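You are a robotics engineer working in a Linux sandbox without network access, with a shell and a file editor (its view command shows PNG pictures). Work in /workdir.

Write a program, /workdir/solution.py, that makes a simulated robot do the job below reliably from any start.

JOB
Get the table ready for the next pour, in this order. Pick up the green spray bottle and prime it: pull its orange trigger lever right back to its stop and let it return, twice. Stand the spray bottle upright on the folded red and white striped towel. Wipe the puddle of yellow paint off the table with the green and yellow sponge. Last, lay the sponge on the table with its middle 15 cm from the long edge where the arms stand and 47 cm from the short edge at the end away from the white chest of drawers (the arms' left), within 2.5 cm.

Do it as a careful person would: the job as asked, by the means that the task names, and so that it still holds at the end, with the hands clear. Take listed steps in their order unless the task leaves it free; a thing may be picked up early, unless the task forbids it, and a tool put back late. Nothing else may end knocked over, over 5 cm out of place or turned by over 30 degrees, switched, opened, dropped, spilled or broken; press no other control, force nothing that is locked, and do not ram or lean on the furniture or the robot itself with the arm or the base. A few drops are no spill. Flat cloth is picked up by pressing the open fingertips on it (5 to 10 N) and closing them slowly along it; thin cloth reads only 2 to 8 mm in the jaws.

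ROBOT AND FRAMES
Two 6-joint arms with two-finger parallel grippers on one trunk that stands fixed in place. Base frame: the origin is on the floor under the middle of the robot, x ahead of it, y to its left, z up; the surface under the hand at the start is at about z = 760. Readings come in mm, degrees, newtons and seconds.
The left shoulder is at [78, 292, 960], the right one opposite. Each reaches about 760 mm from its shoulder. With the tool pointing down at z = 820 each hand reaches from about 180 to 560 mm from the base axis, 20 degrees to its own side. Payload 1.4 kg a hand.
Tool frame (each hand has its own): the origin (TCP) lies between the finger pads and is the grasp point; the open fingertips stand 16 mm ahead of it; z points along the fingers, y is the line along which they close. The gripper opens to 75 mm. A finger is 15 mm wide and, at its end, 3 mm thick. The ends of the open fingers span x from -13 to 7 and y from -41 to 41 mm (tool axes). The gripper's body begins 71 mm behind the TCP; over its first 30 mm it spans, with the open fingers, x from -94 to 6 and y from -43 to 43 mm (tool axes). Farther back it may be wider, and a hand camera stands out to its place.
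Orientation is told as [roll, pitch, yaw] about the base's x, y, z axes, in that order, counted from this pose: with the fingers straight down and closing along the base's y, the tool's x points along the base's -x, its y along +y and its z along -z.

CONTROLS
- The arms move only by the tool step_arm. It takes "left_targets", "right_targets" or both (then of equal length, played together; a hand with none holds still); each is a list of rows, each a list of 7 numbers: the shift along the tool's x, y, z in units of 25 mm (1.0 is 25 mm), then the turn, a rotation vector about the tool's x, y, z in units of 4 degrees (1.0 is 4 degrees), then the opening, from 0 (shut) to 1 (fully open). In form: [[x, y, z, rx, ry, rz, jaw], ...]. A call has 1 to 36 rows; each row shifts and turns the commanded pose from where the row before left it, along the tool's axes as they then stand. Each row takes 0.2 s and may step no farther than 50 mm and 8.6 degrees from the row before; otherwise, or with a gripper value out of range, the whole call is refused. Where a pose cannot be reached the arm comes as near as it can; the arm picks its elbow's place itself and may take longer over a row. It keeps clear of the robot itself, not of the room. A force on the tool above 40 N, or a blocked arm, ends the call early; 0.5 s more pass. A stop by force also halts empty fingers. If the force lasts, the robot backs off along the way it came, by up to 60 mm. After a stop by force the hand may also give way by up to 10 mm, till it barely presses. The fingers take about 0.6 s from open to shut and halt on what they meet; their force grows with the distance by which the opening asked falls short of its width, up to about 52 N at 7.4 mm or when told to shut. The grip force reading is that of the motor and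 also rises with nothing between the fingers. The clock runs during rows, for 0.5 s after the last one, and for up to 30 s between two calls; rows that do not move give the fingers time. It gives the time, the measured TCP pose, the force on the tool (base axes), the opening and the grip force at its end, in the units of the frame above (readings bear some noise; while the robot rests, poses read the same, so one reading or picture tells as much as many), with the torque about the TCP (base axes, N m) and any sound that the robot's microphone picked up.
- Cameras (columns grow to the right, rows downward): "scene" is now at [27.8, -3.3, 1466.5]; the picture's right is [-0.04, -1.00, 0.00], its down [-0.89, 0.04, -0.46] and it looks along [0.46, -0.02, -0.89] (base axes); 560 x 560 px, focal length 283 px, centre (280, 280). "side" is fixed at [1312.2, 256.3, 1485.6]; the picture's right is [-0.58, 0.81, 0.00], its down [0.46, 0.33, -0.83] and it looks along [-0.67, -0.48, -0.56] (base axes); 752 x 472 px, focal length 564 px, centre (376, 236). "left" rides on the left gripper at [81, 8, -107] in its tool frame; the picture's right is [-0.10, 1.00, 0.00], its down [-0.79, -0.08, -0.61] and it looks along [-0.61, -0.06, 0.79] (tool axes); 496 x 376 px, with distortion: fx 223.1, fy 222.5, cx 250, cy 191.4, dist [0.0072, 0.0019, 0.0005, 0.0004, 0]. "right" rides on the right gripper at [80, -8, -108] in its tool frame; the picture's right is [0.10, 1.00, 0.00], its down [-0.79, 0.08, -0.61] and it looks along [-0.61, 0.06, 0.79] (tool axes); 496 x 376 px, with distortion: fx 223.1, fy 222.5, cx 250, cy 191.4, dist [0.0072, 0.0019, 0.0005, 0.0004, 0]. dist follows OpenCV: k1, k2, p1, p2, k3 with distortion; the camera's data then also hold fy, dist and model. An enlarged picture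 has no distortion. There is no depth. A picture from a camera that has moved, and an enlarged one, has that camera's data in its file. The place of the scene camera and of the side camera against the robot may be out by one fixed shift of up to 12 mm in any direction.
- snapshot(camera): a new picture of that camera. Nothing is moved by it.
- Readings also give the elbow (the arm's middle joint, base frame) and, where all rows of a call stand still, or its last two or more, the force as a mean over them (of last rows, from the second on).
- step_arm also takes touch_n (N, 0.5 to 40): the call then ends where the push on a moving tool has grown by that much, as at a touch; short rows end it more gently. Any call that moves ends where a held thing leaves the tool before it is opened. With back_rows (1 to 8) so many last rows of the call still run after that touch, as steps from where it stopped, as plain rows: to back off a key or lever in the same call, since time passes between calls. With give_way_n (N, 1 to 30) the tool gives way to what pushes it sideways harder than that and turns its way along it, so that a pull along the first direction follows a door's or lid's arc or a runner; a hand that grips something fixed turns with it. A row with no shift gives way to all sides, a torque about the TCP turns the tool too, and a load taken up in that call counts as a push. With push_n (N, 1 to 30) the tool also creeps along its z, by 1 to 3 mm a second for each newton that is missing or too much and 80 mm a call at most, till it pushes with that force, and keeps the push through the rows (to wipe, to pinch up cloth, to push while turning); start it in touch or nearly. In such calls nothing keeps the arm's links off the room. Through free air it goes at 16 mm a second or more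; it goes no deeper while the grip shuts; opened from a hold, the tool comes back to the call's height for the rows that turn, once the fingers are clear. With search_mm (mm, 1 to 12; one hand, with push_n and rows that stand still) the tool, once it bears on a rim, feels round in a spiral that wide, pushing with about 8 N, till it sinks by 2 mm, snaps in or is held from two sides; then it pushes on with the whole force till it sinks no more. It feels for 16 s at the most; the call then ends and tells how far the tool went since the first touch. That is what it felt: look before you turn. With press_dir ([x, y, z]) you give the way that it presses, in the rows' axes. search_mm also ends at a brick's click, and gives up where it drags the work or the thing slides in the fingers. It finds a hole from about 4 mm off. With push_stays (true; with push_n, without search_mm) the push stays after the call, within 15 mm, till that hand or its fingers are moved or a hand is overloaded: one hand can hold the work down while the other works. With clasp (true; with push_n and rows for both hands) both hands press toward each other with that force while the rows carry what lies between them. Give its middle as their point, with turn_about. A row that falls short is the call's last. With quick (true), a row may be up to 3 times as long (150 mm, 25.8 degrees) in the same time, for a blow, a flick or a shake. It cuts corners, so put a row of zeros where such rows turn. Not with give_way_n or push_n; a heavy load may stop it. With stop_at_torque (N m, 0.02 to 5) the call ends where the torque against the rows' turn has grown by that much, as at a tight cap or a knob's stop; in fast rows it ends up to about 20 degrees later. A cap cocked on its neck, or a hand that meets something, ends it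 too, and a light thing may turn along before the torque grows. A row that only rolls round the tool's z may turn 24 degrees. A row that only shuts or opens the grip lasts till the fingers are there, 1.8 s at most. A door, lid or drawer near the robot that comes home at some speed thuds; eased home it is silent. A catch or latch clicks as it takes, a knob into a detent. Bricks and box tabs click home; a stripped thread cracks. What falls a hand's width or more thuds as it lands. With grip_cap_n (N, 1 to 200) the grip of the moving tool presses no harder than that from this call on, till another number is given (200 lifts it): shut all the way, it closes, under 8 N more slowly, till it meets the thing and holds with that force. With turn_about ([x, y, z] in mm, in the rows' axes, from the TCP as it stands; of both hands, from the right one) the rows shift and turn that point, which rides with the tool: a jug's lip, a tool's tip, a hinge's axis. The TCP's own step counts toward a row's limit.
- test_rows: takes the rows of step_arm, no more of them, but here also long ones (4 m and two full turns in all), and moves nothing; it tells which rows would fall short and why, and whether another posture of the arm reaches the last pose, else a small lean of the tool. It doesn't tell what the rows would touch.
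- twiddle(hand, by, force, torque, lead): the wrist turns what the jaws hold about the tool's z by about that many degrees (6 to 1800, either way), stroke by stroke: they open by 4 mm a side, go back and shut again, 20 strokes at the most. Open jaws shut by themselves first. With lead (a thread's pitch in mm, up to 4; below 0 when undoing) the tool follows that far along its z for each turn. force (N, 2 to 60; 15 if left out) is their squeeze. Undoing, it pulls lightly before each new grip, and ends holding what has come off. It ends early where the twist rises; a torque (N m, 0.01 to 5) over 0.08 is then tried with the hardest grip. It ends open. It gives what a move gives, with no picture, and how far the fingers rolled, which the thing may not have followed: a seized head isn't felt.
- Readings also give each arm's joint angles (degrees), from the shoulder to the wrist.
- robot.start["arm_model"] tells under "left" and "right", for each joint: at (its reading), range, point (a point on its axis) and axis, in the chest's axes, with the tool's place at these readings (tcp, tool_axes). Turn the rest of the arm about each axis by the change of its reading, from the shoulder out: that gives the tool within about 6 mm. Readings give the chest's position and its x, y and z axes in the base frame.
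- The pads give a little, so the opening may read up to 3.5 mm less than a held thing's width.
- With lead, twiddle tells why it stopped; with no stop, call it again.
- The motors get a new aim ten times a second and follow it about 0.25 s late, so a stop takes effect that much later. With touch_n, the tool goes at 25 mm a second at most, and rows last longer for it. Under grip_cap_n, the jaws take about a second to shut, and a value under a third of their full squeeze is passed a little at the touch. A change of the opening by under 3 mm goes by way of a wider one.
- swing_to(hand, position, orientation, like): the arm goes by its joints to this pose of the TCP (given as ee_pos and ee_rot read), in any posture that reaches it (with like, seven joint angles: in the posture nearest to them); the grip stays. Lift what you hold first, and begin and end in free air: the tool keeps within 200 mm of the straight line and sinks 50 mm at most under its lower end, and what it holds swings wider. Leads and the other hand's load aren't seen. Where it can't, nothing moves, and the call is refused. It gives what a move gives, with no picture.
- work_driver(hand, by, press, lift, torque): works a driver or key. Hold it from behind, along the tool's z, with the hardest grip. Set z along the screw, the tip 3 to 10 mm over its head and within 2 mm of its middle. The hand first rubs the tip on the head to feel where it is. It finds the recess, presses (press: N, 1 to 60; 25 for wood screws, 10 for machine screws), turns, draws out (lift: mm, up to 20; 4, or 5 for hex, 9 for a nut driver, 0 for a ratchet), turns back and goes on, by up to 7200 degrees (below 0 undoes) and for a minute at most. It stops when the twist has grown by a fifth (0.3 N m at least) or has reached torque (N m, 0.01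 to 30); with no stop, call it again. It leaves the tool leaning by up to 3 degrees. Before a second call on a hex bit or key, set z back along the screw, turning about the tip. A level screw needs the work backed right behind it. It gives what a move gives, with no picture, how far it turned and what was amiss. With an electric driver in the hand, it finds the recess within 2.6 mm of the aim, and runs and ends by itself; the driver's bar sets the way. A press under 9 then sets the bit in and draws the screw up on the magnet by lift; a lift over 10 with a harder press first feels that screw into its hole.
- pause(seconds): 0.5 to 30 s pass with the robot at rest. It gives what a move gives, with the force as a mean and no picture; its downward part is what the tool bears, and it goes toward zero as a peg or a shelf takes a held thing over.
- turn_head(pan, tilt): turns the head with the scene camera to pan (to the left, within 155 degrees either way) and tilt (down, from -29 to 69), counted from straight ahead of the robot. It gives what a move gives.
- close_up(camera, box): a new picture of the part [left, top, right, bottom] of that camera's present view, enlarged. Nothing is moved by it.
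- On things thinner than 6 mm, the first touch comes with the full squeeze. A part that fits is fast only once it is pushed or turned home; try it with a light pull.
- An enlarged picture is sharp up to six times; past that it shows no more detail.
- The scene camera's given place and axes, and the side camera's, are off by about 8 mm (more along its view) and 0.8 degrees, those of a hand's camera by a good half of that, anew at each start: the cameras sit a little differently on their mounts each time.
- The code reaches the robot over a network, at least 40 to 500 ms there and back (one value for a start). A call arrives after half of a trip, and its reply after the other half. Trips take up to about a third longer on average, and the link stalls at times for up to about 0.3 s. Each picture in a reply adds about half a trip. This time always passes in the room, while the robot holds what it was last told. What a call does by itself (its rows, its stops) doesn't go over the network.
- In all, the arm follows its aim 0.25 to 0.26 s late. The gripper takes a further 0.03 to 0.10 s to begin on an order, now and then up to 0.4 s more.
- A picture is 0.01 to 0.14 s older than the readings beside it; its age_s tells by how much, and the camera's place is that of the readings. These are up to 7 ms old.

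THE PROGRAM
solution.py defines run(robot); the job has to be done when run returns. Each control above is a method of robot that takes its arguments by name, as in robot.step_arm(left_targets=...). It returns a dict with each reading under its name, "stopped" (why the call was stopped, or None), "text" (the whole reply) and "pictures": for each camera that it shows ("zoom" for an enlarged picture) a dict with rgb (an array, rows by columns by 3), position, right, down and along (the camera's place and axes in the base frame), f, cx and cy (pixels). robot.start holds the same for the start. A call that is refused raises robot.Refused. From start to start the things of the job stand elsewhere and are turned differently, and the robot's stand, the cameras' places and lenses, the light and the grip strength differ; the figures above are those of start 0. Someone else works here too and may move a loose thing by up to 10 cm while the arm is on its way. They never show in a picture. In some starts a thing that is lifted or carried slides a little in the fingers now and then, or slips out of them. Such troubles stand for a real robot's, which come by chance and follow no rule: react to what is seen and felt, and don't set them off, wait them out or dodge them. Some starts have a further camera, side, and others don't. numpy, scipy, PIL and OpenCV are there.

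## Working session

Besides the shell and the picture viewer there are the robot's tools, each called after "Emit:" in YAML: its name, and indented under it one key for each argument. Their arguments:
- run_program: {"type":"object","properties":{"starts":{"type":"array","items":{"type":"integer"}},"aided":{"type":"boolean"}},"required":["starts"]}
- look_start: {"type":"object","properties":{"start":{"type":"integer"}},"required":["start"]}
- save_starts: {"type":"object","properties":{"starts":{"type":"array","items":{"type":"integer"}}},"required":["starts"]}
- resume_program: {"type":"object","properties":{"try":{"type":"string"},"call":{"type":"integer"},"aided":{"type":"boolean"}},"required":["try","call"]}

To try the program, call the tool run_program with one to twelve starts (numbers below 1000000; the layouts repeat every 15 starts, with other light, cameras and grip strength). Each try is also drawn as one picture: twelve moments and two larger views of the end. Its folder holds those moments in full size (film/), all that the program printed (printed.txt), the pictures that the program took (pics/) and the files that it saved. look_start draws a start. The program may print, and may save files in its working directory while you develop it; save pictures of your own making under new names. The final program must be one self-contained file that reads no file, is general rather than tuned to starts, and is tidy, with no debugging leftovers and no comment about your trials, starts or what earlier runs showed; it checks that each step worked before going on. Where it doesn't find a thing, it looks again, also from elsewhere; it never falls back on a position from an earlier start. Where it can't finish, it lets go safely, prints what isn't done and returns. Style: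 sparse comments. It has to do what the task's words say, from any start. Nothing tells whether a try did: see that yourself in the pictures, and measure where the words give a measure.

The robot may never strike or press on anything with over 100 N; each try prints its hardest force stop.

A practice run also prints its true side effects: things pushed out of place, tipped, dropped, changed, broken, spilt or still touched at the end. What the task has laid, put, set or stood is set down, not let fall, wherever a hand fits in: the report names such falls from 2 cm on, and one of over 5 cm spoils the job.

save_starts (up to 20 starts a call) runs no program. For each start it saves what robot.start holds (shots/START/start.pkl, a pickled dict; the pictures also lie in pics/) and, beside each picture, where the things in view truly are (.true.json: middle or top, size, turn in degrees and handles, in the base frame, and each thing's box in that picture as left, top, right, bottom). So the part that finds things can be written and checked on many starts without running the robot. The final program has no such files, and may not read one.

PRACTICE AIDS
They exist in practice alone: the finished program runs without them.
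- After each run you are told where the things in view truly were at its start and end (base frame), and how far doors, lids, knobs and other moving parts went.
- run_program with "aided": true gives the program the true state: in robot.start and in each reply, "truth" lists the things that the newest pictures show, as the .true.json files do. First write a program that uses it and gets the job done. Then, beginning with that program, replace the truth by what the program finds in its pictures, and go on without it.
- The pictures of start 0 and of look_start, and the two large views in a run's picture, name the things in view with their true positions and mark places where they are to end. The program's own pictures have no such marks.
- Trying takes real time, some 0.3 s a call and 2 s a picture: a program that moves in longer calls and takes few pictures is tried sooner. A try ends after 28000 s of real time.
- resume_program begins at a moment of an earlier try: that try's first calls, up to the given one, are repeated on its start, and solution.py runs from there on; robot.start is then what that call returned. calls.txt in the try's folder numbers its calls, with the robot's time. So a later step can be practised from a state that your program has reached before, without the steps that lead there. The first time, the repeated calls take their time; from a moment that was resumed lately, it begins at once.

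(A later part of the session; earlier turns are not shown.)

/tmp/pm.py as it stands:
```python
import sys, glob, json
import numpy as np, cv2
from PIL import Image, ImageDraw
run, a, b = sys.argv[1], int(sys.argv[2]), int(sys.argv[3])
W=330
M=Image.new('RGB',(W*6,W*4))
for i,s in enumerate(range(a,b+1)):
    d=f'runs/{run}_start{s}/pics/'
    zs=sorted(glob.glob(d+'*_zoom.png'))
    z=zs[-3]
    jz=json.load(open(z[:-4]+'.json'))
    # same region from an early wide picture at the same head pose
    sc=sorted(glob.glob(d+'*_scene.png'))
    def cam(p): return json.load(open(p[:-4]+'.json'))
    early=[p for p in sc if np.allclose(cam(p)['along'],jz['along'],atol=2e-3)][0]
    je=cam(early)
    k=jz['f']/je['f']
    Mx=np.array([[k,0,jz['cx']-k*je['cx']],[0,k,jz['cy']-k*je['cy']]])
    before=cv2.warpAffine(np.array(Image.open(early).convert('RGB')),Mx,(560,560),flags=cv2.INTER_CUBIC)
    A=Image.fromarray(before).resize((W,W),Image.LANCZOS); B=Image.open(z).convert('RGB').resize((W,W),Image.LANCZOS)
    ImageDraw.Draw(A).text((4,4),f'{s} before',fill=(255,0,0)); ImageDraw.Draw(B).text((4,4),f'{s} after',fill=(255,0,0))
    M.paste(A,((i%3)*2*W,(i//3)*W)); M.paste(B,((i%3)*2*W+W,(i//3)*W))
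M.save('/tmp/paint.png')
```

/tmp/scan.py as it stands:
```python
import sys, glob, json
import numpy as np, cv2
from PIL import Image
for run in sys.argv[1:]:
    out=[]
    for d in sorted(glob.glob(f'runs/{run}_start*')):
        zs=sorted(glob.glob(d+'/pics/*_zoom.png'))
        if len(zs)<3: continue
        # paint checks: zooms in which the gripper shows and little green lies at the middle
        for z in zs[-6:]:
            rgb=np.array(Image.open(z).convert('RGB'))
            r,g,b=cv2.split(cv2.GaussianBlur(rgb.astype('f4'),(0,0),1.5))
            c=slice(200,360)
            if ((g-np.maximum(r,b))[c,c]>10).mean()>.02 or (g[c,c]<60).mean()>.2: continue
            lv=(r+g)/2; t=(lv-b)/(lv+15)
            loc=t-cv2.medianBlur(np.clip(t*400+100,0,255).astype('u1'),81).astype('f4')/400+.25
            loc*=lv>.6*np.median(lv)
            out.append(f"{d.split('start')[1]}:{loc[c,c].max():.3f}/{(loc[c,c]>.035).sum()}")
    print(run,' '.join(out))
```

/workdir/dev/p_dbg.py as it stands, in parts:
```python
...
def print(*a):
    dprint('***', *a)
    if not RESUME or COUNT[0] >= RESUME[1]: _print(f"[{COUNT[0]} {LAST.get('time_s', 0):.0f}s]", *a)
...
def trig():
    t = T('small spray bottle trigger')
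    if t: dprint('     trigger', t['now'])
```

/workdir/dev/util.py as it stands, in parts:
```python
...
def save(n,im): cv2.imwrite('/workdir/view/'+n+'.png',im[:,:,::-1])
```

Emit:
run_program:
  starts: [76,77,78,79,80,81,82,83,84,85,86,87]

```text
start 76: the program ran to its end; ended at 353 s after 206 calls; force stops 0; side effects: none; picture: runs/027_start76/film.png
truly, at the start (base frame, mm): small spray bottle middle [405.0, 26.0, 872.0], turned -58.0 degrees; small spray bottle trigger middle [388.0, 52.0, 940.0], turned to -0.0 degrees (shut 0.0, open 20.0); folded tea towel middle [641.0, -161.0, 768.0], turned 21.0 degrees; sponge middle [286.0, 170.0, 776.0]; table front edge top [605.0, -173.0, 760.0], turned -45.0 degrees; stand cup middle [540.0, 361.0, 786.0], turned -35.0 degrees
truly, at the end (base frame, mm): small spray bottle middle [651.0, -159.0, 889.0], turned -169.0 degrees; small spray bottle trigger middle [682.0, -153.0, 957.0], turned to -0.0 degrees (shut 0.0, open 20.0); folded tea towel middle [641.0, -161.0, 768.0], turned 21.0 degrees; sponge middle [310.0, 162.0, 776.0]; table front edge top [605.0, -173.0, 760.0], turned -45.0 degrees; stand cup middle [540.0, 361.0, 786.0], turned -35.0 degrees
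truly, parts that move: small spray bottle trigger turns from 0 (shut) to 20 (open) degrees: -0 at the start, -0 to 20 on the way, -0 at the end; teal paint bottle nozzle turns from 0 (shut) to 180 (open) degrees: 0 at the start, 0 to 0 on the way, 0 at the end; gold paint bottle nozzle turns from 0 (shut) to 180 (open) degrees: -0 at the start, -0 to -0 on the way, -0 at the end; green paint bottle nozzle turns from 0 (shut) to 180 (open) degrees: 0 at the start, 0 to 0 on the way, 0 at the end
Done.

start 77: the program ran to its end; ended at 298 s after 186 calls; force stops 0; side effects: none; picture: runs/027_start77/film.png
truly, at the start (base frame, mm): small spray bottle middle [393.0, 74.0, 872.0], turned 11.0 degrees; small spray bottle trigger middle [363.0, 69.0, 940.0], turned to -0.0 degrees (shut 0.0, open 20.0); folded tea towel middle [423.0, -187.0, 768.0], turned -178.0 degrees; sponge middle [442.0, 209.0, 776.0]; table front edge top [355.0, -300.0, 760.0], turned -90.0 degrees; stand cup middle [688.0, 123.0, 786.0], turned -80.0 degrees
truly, at the end (base frame, mm): small spray bottle middle [409.0, -193.0, 889.0], turned 60.0 degrees; small spray bottle trigger middle [393.0, -220.0, 957.0], turned to -0.0 degrees (shut 0.0, open 20.0); folded tea towel middle [423.0, -187.0, 768.0], turned -178.0 degrees; sponge middle [382.0, 148.0, 776.0]; table front edge top [355.0, -300.0, 760.0], turned -90.0 degrees
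truly, parts that move: small spray bottle trigger turns from 0 (shut) to 20 (open) degrees: -0 at the start, -0 to 20 on the way, -0 at the end; teal paint bottle nozzle turns from 0 (shut) to 180 (open) degrees: 0 at the start, 0 to 0 on the way, 0 at the end; gold paint bottle nozzle turns from 0 (shut) to 180 (open) degrees: -0 at the start, -0 to -0 on the way, -0 at the end; cream paint bottle nozzle turns from 0 (shut) to 180 (open) degrees: 0 at the start, 0 to 0 on the way, 0 at the end
Done.

start 78: the program ran to its end; ended at 335 s after 177 calls; force stops 0; side effects: none; picture: runs/027_start78/film.png
truly, at the start (base frame, mm): small spray bottle middle [453.0, -8.0, 872.0], turned 12.0 degrees; small spray bottle trigger middle [423.0, -14.0, 940.0], turned to -0.0 degrees (shut 0.0, open 20.0); folded tea towel middle [588.0, -220.0, 768.0], turned 10.0 degrees; sponge middle [339.0, 55.0, 776.0]; table front edge top [605.0, -244.0, 760.0], turned -45.0 degrees; stand cup middle [540.0, 291.0, 786.0], turned -35.0 degrees; hair dryer middle [286.0, 482.0, 789.0], turned -58.0 degrees
truly, at the end (base frame, mm): small spray bottle middle [584.0, -227.0, 889.0], turned 60.0 degrees; small spray bottle trigger middle [569.0, -254.0, 957.0], turned to -0.0 degrees (shut 0.0, open 20.0); folded tea towel middle [588.0, -220.0, 768.0], turned 10.0 degrees; sponge middle [310.0, 94.0, 776.0]; table front edge top [605.0, -244.0, 760.0], turned -45.0 degrees; stand cup middle [540.0, 291.0, 786.0], turned -35.0 degrees; hair dryer middle [286.0, 482.0, 789.0], turned -58.0 degrees
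truly, parts that move: small spray bottle trigger turns from 0 (shut) to 20 (open) degrees: -0 at the start, -0 to 20 on the way, -0 at the end; dryer switch slides from 0 (shut) to 16 (open) mm: -0 at the start, -0 to -0 on the way, -0 at the end; teal paint bottle nozzle turns from 0 (shut) to 180 (open) degrees: 0 at the start, 0 to 0 on the way, 0 at the end
Done.

start 79: the program ran to its end; ended at 344 s after 228 calls; force stops 0; side effects: none; picture: runs/027_start79/film.png
truly, at the start (base frame, mm): small spray bottle middle [488.0, 33.0, 872.0], turned -76.0 degrees; small spray bottle trigger middle [480.0, 63.0, 940.0], turned to -0.0 degrees (shut 0.0, open 20.0); folded tea towel middle [472.0, -266.0, 768.0], turned -83.0 degrees; sponge middle [478.0, 191.0, 776.0]; table front edge top [405.0, -250.0, 760.0], turned -90.0 degrees
truly, at the end (base frame, mm): small spray bottle middle [467.0, -276.0, 889.0], turned 51.0 degrees; small spray bottle trigger middle [448.0, -300.0, 957.0], turned to -0.0 degrees (shut 0.0, open 20.0); folded tea towel middle [472.0, -266.0, 768.0], turned -83.0 degrees; sponge middle [433.0, 197.0, 776.0]; table front edge top [405.0, -250.0, 760.0], turned -90.0 degrees
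truly, parts that move: small spray bottle trigger turns from 0 (shut) to 20 (open) degrees: -0 at the start, -0 to 20 on the way, -0 at the end; teal paint bottle nozzle turns from 0 (shut) to 180 (open) degrees: 0 at the start, 0 to 0 on the way, 0 at the end; gold paint bottle nozzle turns from 0 (shut) to 180 (open) degrees: -0 at the start, -0 to -0 on the way, -0 at the end; cream paint bottle nozzle turns from 0 (shut) to 180 (open) degrees: 0 at the start, 0 to 0 on the way, 0 at the end; green paint bottle nozzle turns from 0 (shut) to 180 (open) degrees: 0 at the start, 0 to 0 on the way, 0 at the end
Done.

start 80: the program ran to its end; ended at 392 s after 248 calls; force stops 0; side effects: none; picture: runs/027_start80/film.png
truly, at the start (base frame, mm): small spray bottle middle [431.0, 46.0, 872.0], turned 52.0 degrees; small spray bottle trigger middle [412.0, 22.0, 940.0], turned to -0.0 degrees (shut 0.0, open 20.0); folded tea towel middle [433.0, -177.0, 768.0], turned -138.0 degrees; sponge middle [473.0, 173.0, 776.0]; table front edge top [405.0, -300.0, 760.0], turned -90.0 degrees
truly, at the end (base frame, mm): small spray bottle middle [427.0, -181.0, 889.0], turned 71.0 degrees; small spray bottle trigger middle [417.0, -210.0, 957.0], turned to -0.0 degrees (shut 0.0, open 20.0); folded tea towel middle [433.0, -177.0, 768.0], turned -138.0 degrees; sponge middle [431.0, 146.0, 776.0]; table front edge top [405.0, -300.0, 760.0], turned -90.0 degrees
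truly, parts that move: small spray bottle trigger turns from 0 (shut) to 20 (open) degrees: -0 at the start, -0 to 20 on the way, -0 at the end
prime: the bottle has slipped out
prime: the bottle has slipped out
Done.

start 81: the program ran to its end; ended at 357 s after 235 calls; force stops 0; side effects: none; picture: runs/027_start81/film.png
truly, at the start (base frame, mm): small spray bottle middle [451.0, 31.0, 872.0], turned -51.0 degrees; small spray bottle trigger middle [432.0, 55.0, 940.0], turned to -0.0 degrees (shut 0.0, open 20.0); folded tea towel middle [441.0, -270.0, 768.0], turned 177.0 degrees; sponge middle [377.0, 203.0, 776.0]; table front edge top [405.0, -250.0, 760.0], turned -90.0 degrees
truly, at the end (base frame, mm): small spray bottle middle [435.0, -276.0, 889.0], turned 51.0 degrees; small spray bottle trigger middle [416.0, -300.0, 957.0], turned to -0.0 degrees (shut 0.0, open 20.0); folded tea towel middle [441.0, -270.0, 768.0], turned 177.0 degrees; sponge middle [435.0, 195.0, 776.0]; table front edge top [405.0, -250.0, 760.0], turned -90.0 degrees
truly, parts that move: small spray bottle trigger turns from 0 (shut) to 20 (open) degrees: -0 at the start, -0 to 20 on the way, -0 at the end; cream paint bottle nozzle turns from 0 (shut) to 180 (open) degrees: 0 at the start, 0 to 0 on the way, 0 at the end; green paint bottle nozzle turns from 0 (shut) to 180 (open) degrees: 0 at the start, 0 to 0 on the way, 0 at the end; teal paint bottle nozzle turns from 0 (shut) to 180 (open) degrees: 0 at the start, 0 to 0 on the way, 0 at the end
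Done.

start 82: the program ran to its end; ended at 342 s after 191 calls; force stops 0; side effects: none; picture: runs/027_start82/film.png
truly, at the start (base frame, mm): small spray bottle middle [501.0, -7.0, 872.0], turned 172.0 degrees; small spray bottle trigger middle [532.0, -11.0, 940.0], turned to -0.0 degrees (shut 0.0, open 20.0); folded tea towel middle [447.0, -306.0, 768.0], turned 140.0 degrees; sponge middle [431.0, 225.0, 776.0]; table front edge top [405.0, -300.0, 760.0], turned -90.0 degrees
truly, at the end (base frame, mm): small spray bottle middle [456.0, -306.0, 889.0], turned -160.0 degrees; small spray bottle trigger middle [484.0, -295.0, 957.0], turned to -0.0 degrees (shut 0.0, open 20.0); folded tea towel middle [447.0, -306.0, 768.0], turned 140.0 degrees; sponge middle [435.0, 149.0, 776.0]; table front edge top [405.0, -300.0, 760.0], turned -90.0 degrees
truly, parts that move: small spray bottle trigger turns from 0 (shut) to 20 (open) degrees: -0 at the start, -0 to 20 on the way, -0 at the end; cream paint bottle nozzle turns from 0 (shut) to 180 (open) degrees: 0 at the start, 0 to 0 on the way, 0 at the end; teal paint bottle nozzle turns from 0 (shut) to 180 (open) degrees: 0 at the start, 0 to 0 on the way, 0 at the end; green paint bottle nozzle turns from 0 (shut) to 180 (open) degrees: 0 at the start, 0 to 0 on the way, 0 at the end; dryer switch slides from 0 (shut) to 16 (open) mm: -0 at the start, -0 to -0 on the way, -0 at the end
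Done.

start 83: the program ran to its end; ended at 338 s after 203 calls; force stops 0; side effects: none; picture: runs/027_start83/film.png
truly, at the start (base frame, mm): small spray bottle middle [353.0, -64.0, 872.0], turned 156.0 degrees; small spray bottle trigger middle [381.0, -76.0, 940.0], turned to -0.0 degrees (shut 0.0, open 20.0); folded tea towel middle [405.0, -271.0, 768.0], turned -140.0 degrees; sponge middle [367.0, 146.0, 776.0]; table front edge top [355.0, -300.0, 760.0], turned -90.0 degrees; teal paint bottle middle [724.0, -208.0, 870.0], turned -91.0 degrees
truly, at the end (base frame, mm): small spray bottle middle [407.0, -272.0, 889.0], turned -179.0 degrees; small spray bottle trigger middle [437.0, -271.0, 957.0], turned to -0.0 degrees (shut 0.0, open 20.0); folded tea towel middle [405.0, -271.0, 768.0], turned -140.0 degrees; sponge middle [382.0, 143.0, 776.0]; table front edge top [355.0, -300.0, 760.0], turned -90.0 degrees; green paint bottle middle [723.0, -341.0, 870.0], turned -91.0 degrees; dark blue paint bottle middle [725.0, -391.0, 870.0], turned -92.0 degrees
truly, parts that move: small spray bottle trigger turns from 0 (shut) to 20 (open) degrees: -0 at the start, -0 to 20 on the way, -0 at the end; teal paint bottle nozzle turns from 0 (shut) to 180 (open) degrees: 0 at the start, 0 to 0 on the way, 0 at the end; gold paint bottle nozzle turns from 0 (shut) to 180 (open) degrees: -0 at the start, -0 to -0 on the way, -0 at the end; cream paint bottle nozzle turns from 0 (shut) to 180 (open) degrees: 0 at the start, 0 to 0 on the way, 0 at the end
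Done.

start 84: the program ran to its end; ended at 304 s after 186 calls; force stops 0; side effects: none; picture: runs/027_start84/film.png
truly, at the start (base frame, mm): small spray bottle middle [412.0, 0.0, 872.0], turned 0.0 degrees; small spray bottle trigger middle [381.0, 0.0, 940.0], turned to -0.0 degrees (shut 0.0, open 20.0); folded tea towel middle [298.0, -172.0, 768.0], turned -111.0 degrees; sponge middle [328.0, 93.0, 776.0]; table front edge top [305.0, -300.0, 760.0], turned -90.0 degrees; teal paint bottle middle [674.0, -208.0, 870.0], turned -91.0 degrees; gold paint bottle middle [673.0, -252.0, 870.0], turned -91.0 degrees; cream paint bottle middle [674.0, -297.0, 870.0], turned -91.0 degrees; green paint bottle middle [673.0, -341.0, 870.0], turned -91.0 degrees
truly, at the end (base frame, mm): small spray bottle middle [292.0, -179.0, 889.0], turned 61.0 degrees; small spray bottle trigger middle [276.0, -206.0, 957.0], turned to -0.0 degrees (shut 0.0, open 20.0); folded tea towel middle [298.0, -172.0, 768.0], turned -111.0 degrees; sponge middle [333.0, 145.0, 776.0]; table front edge top [305.0, -300.0, 760.0], turned -90.0 degrees; green paint bottle middle [673.0, -341.0, 870.0], turned -91.0 degrees; dark blue paint bottle middle [675.0, -391.0, 870.0], turned -92.0 degrees; cream paint bottle middle [674.0, -297.0, 870.0], turned -91.0 degrees; gold paint bottle middle [673.0, -252.0, 870.0], turned -91.0 degrees; teal paint bottle middle [674.0, -208.0, 870.0], turned -91.0 degrees
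truly, parts that move: small spray bottle trigger turns from 0 (shut) to 20 (open) degrees: -0 at the start, -0 to 20 on the way, -0 at the end; teal paint bottle nozzle turns from 0 (shut) to 180 (open) degrees: 0 at the start, 0 to 0 on the way, 0 at the end; gold paint bottle nozzle turns from 0 (shut) to 180 (open) degrees: -0 at the start, -0 to -0 on the way, -0 at the end; cream paint bottle nozzle turns from 0 (shut) to 180 (open) degrees: 0 at the start, 0 to 0 on the way, 0 at the end
Done.

start 85: the program ran to its end; ended at 396 s after 209 calls; force stops 0; side effects: none; picture: runs/027_start85/film.png
truly, at the start (base frame, mm): small spray bottle middle [422.0, -1.0, 872.0], turned -24.0 degrees; small spray bottle trigger middle [394.0, 12.0, 940.0], turned to -0.0 degrees (shut 0.0, open 20.0); folded tea towel middle [374.0, -219.0, 768.0], turned -66.0 degrees; sponge middle [347.0, 119.0, 776.0]; table front edge top [355.0, -300.0, 760.0], turned -90.0 degrees; teal paint bottle middle [724.0, -208.0, 870.0], turned -91.0 degrees; gold paint bottle middle [723.0, -253.0, 870.0], turned -91.0 degrees; stand cup middle [688.0, 123.0, 786.0], turned -80.0 degrees
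truly, at the end (base frame, mm): small spray bottle middle [362.0, -225.0, 889.0], turned 51.0 degrees; small spray bottle trigger middle [343.0, -249.0, 957.0], turned to -0.0 degrees (shut 0.0, open 20.0); folded tea towel middle [374.0, -219.0, 768.0], turned -66.0 degrees; sponge middle [382.0, 142.0, 776.0]; table front edge top [355.0, -300.0, 760.0], turned -90.0 degrees; green paint bottle middle [723.0, -341.0, 870.0], turned -91.0 degrees; dark blue paint bottle middle [725.0, -391.0, 870.0], turned -92.0 degrees; cream paint bottle middle [724.0, -297.0, 870.0], turned -91.0 degrees; gold paint bottle middle [723.0, -253.0, 870.0], turned -91.0 degrees
truly, parts that move: small spray bottle trigger turns from 0 (shut) to 20 (open) degrees: -0 at the start, -0 to 20 on the way, -0 at the end; teal paint bottle nozzle turns from 0 (shut) to 180 (open) degrees: 0 at the start, 0 to 0 on the way, 0 at the end; gold paint bottle nozzle turns from 0 (shut) to 180 (open) degrees: -0 at the start, -0 to -0 on the way, -0 at the end; cream paint bottle nozzle turns from 0 (shut) to 180 (open) degrees: 0 at the start, 0 to 0 on the way, 0 at the end
Done.

start 86: the program ran to its end; ended at 353 s after 196 calls; force stops 0; side effects: none; picture: runs/027_start86/film.png
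truly, at the start (base frame, mm): small spray bottle middle [325.0, 81.0, 872.0], turned -106.0 degrees; small spray bottle trigger middle [334.0, 111.0, 940.0], turned to -0.0 degrees (shut 0.0, open 20.0); folded tea towel middle [408.0, -101.0, 768.0], turned 129.0 degrees; sponge middle [361.0, 231.0, 776.0]; table front edge top [305.0, -250.0, 760.0], turned -90.0 degrees; stand cup middle [637.0, 173.0, 786.0], turned -80.0 degrees; teal paint bottle middle [674.0, -158.0, 870.0], turned -91.0 degrees; gold paint bottle middle [673.0, -202.0, 870.0], turned -91.0 degrees
truly, at the end (base frame, mm): small spray bottle middle [412.0, -102.0, 889.0], turned -159.0 degrees; small spray bottle trigger middle [440.0, -91.0, 957.0], turned to -0.0 degrees (shut 0.0, open 20.0); folded tea towel middle [408.0, -101.0, 768.0], turned 129.0 degrees; sponge middle [333.0, 195.0, 776.0]; table front edge top [305.0, -250.0, 760.0], turned -90.0 degrees; dark blue paint bottle middle [676.0, -340.0, 870.0], turned -92.0 degrees; green paint bottle middle [673.0, -291.0, 870.0], turned -91.0 degrees; cream paint bottle middle [674.0, -247.0, 870.0], turned -91.0 degrees; gold paint bottle middle [673.0, -202.0, 870.0], turned -91.0 degrees
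truly, parts that move: small spray bottle trigger turns from 0 (shut) to 20 (open) degrees: -0 at the start, -0 to 20 on the way, -0 at the end; teal paint bottle nozzle turns from 0 (shut) to 180 (open) degrees: 0 at the start, 0 to 0 on the way, 0 at the end; gold paint bottle nozzle turns from 0 (shut) to 180 (open) degrees: -0 at the start, -0 to -0 on the way, -0 at the end; cream paint bottle nozzle turns from 0 (shut) to 180 (open) degrees: 0 at the start, 0 to 0 on the way, 0 at the end; dryer switch slides from 0 (shut) to 16 (open) mm: -0 at the start, -0 to -0 on the way, -0 at the end
Done.

start 87: the program ran to its end; ended at 342 s after 182 calls; force stops 0; side effects: none; picture: runs/027_start87/film.png
truly, at the start (base frame, mm): small spray bottle middle [462.0, 0.0, 872.0], turned 0.0 degrees; small spray bottle trigger middle [431.0, 0.0, 940.0], turned to -0.0 degrees (shut 0.0, open 20.0); folded tea towel middle [326.0, -163.0, 768.0], turned -117.0 degrees; sponge middle [390.0, 91.0, 776.0]; table front edge top [355.0, -300.0, 760.0], turned -90.0 degrees; stand cup middle [687.0, 123.0, 786.0], turned -80.0 degrees
truly, at the end (base frame, mm): small spray bottle middle [318.0, -172.0, 889.0], turned 61.0 degrees; small spray bottle trigger middle [303.0, -199.0, 957.0], turned to -0.0 degrees (shut 0.0, open 20.0); folded tea towel middle [326.0, -163.0, 768.0], turned -117.0 degrees; sponge middle [381.0, 140.0, 776.0]; table front edge top [355.0, -300.0, 760.0], turned -90.0 degrees
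truly, parts that move: small spray bottle trigger turns from 0 (shut) to 20 (open) degrees: -0 at the start, -0 to 20 on the way, -0 at the end; gold paint bottle nozzle turns from 0 (shut) to 180 (open) degrees: -0 at the start, -0 to -0 on the way, -0 at the end; cream paint bottle nozzle turns from 0 (shut) to 180 (open) degrees: 0 at the start, 0 to 0 on the way, 0 at the end; teal paint bottle nozzle turns from 0 (shut) to 180 (open) degrees: 0 at the start, 0 to 0 on the way, 0 at the end
Done.
```

```bash
cd /workdir; python3 /tmp/scan.py 027; python3 /tmp/pm.py 027 76 87; python3 - <<'E'
import numpy as np, glob
from PIL import Image
D={76:((605,-173,-45),(310,162),(651,-159),(641,-161)),77:((355,-300,-90),(382,148),(409,-193),(423,-187)),78:((605,-244,-45),(310,94),(584,-227),(588,-220)),
79:((405,-250,-90),(433,197),(467,-276),(472,-266)),80:((405,-300,-90),(431,146),(427,-181),(433,-177)),81:((405,-250,-90),(435,195),(435,-276),(441,-270)),
82:((405,-300,-90),(435,149),(456,-306),(447,-306)),83:((355,-300,-90),(382,143),(407,-272),(405,-271)),84:((305,-300,-90),(333,145),(292,-179),(298,-172)),
85:((355,-300,-90),(382,142),(362,-225),(374,-219)),86:((305,-250,-90),(333,195),(412,-102),(408,-101)),87:((355,-300,-90),(381,140),(318,-172),(326,-163))}
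h=lambda d:np.array([np.cos(np.radians(d)),np.sin(np.radians(d))])
for s,(e,sp,b,t) in D.items():
    g=np.array(e[:2])+30*h(e[2]+90)-450*h(e[2])
    print(s,'sponge off %.0f'%np.linalg.norm(g-sp),'bottle off towel middle %.0f'%np.linalg.norm(np.subtract(b,t)),end=' | ')
M=Image.new('RGB',(6*320,2*320))
for i,s in enumerate(D):
    im=Image.open(sorted(glob.glob(f'runs/027_start{s}/film/11_*.png'))[0]).convert('RGB').crop((170,20,490,340))
    M.paste(im,((i%6)*320,(i//6)*320))
M.save('/tmp/m27.png')
E
```

```text
027 76:0.008/0 77:0.009/0 78:0.008/0 79:0.011/0 80:0.008/0 81:0.009/0 82:0.011/0 83:0.010/0 84:0.010/0 85:0.007/0 86:0.010/0 87:0.007/0
76 sponge off 5 bottle off towel middle 10 | 77 sponge off 4 bottle off towel middle 15 | 78 sponge off 2 bottle off towel middle 8 | 79 sponge off 4 bottle off towel middle 11 | 80 sponge off 6 bottle off towel middle 7 | 81 sponge off 5 bottle off towel middle 8 | 82 sponge off 1 bottle off towel middle 9 | 83 sponge off 8 bottle off towel middle 2 | 84 sponge off 5 bottle off towel middle 9 | 85 sponge off 9 bottle off towel middle 13 | 86 sponge off 5 bottle off towel middle 4 | 87 sponge off 11 bottle off towel middle 12 | 
```

View /tmp/paint.png

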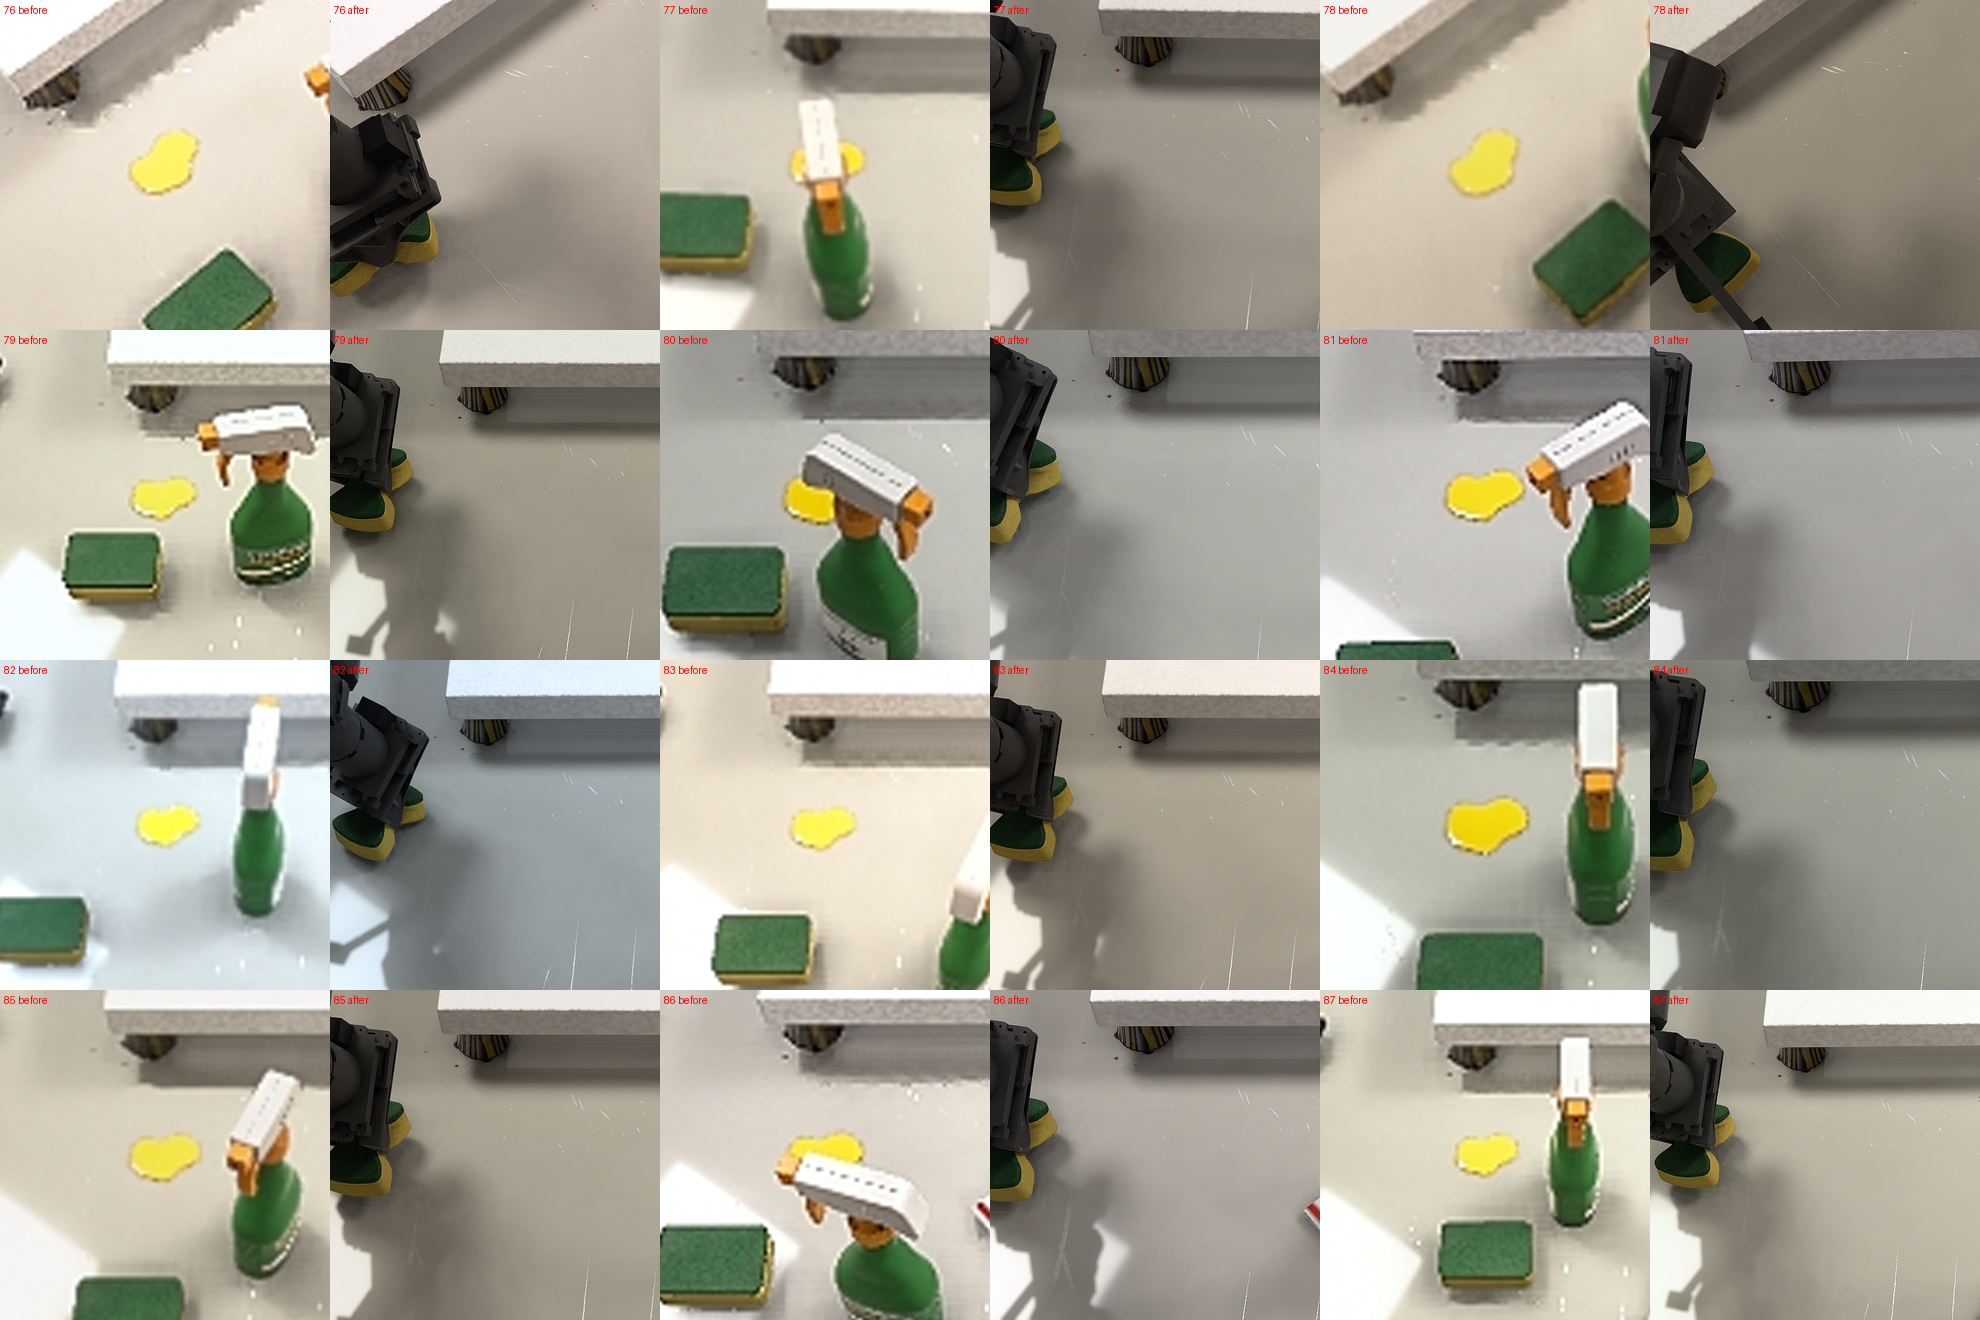

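View /tmp/m27.png

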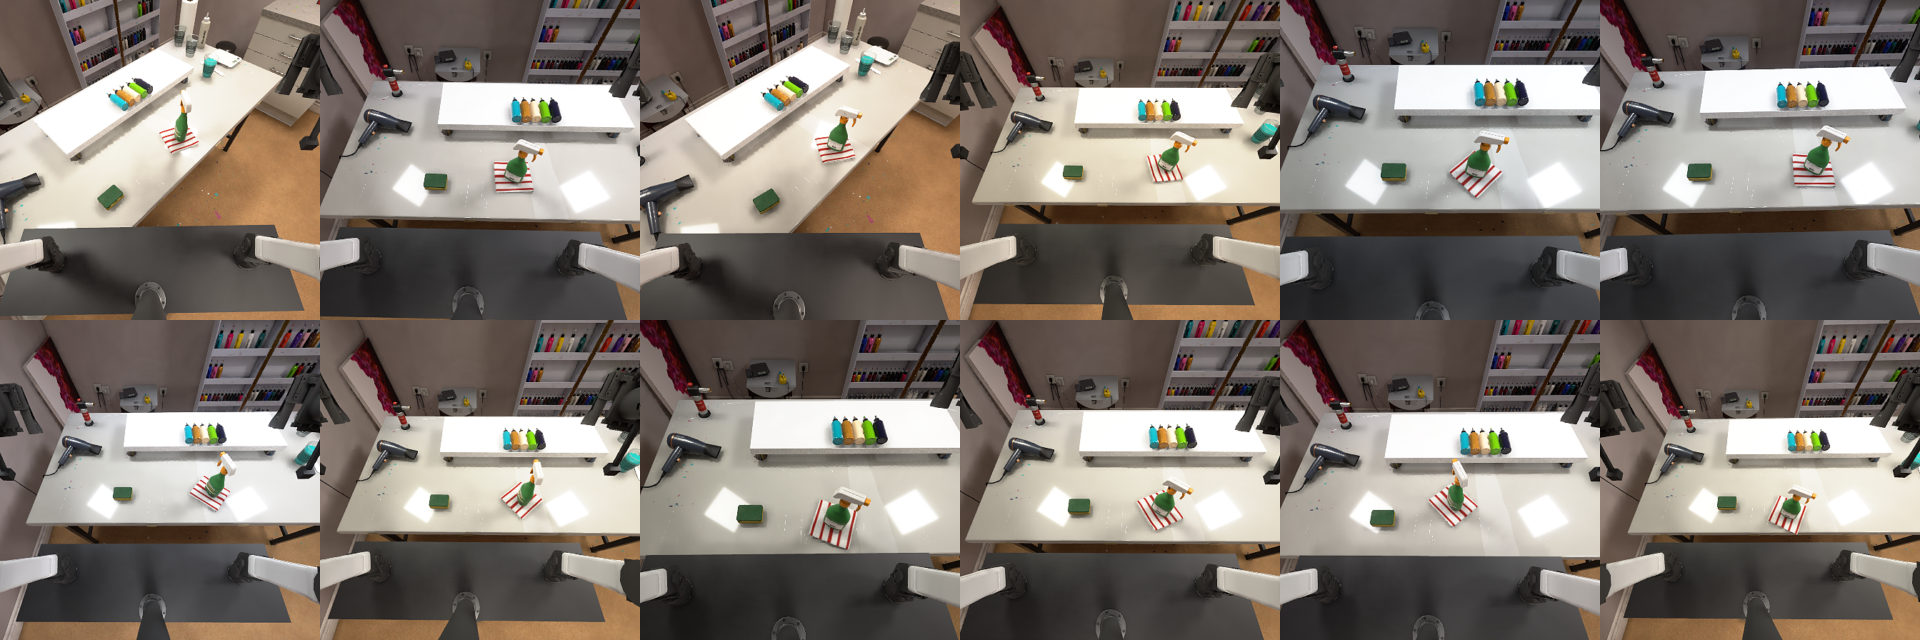

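View /workdir/runs/027_start80/film.png

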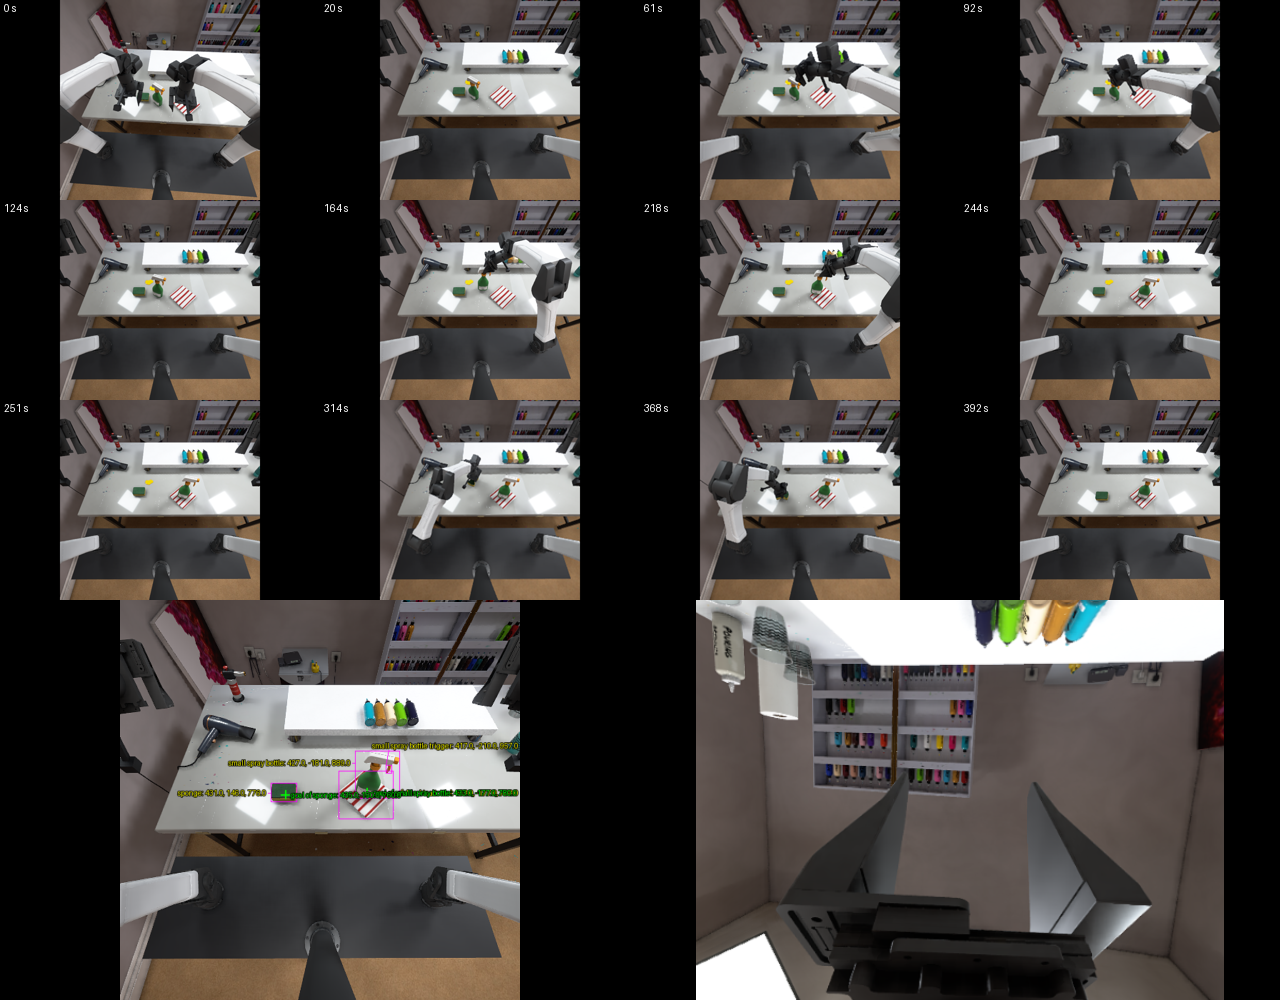

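```bash
cd /workdir; cmp solution.py runs/027_start76/solution.py && echo "solution.py = the version tried"; grep -nE "open\(|pickle|truth|import os|#D" solution.py; python3 - <<'E'
import glob
from PIL import Image, ImageDraw
W,H=240,182
M=Image.new('RGB',(W*8,H*6))
for i,s in enumerate(range(76,88)):
    d=f'runs/027_start{s}/pics/'
    last=sorted(glob.glob(d+'*_right.png'))[-1]
    fs=[f for f in sorted(glob.glob(d+'*_left.png')) if f<last][-4:]
    for k,f in enumerate(fs):
        im=Image.open(f).convert('RGB').crop((110,70,390,282)).resize((W,H),Image.LANCZOS)
        ImageDraw.Draw(im).text((3,3),f'{s}.{k+1}',fill=(255,0,0))
        M.paste(im,(((i%2)*4+k)*W,(i//2)*H))
M.save('/tmp/trig.png')
E
```

```text
solution.py = the version tried
```

View /tmp/trig.png

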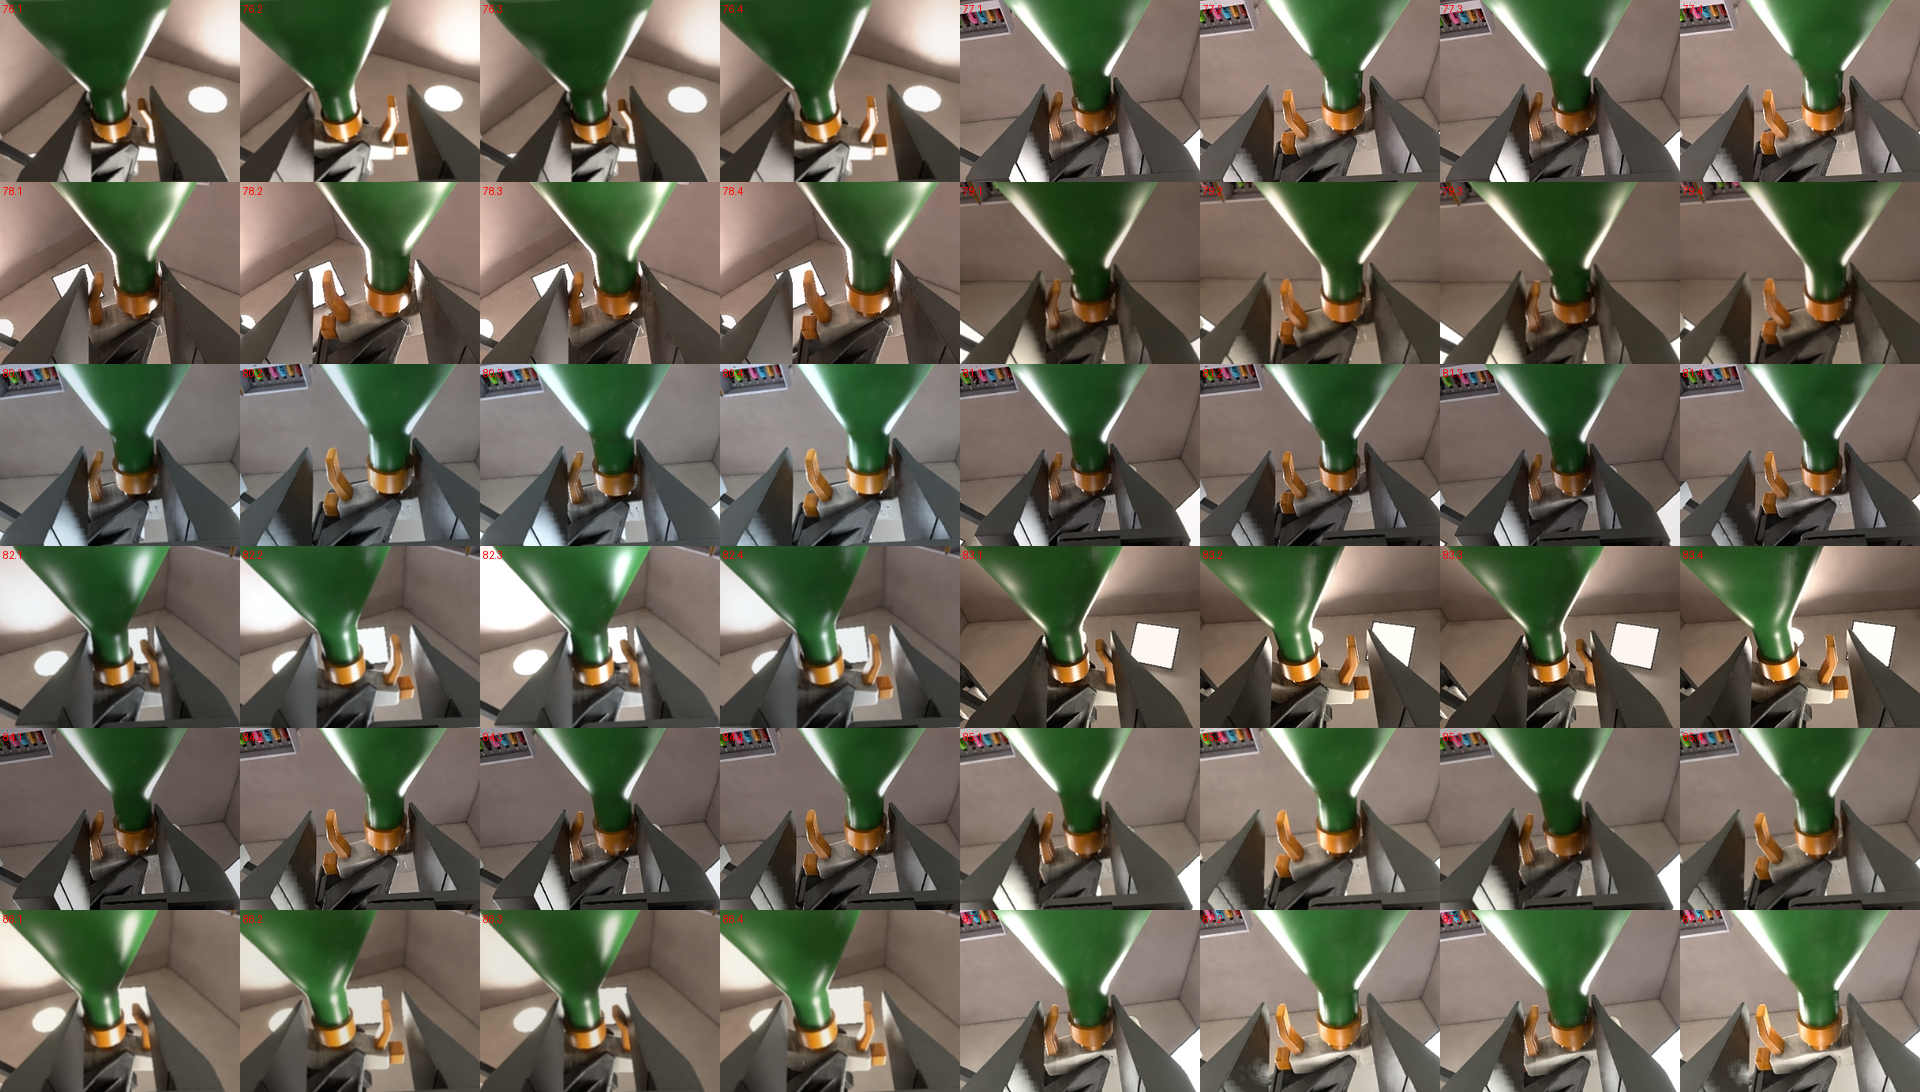

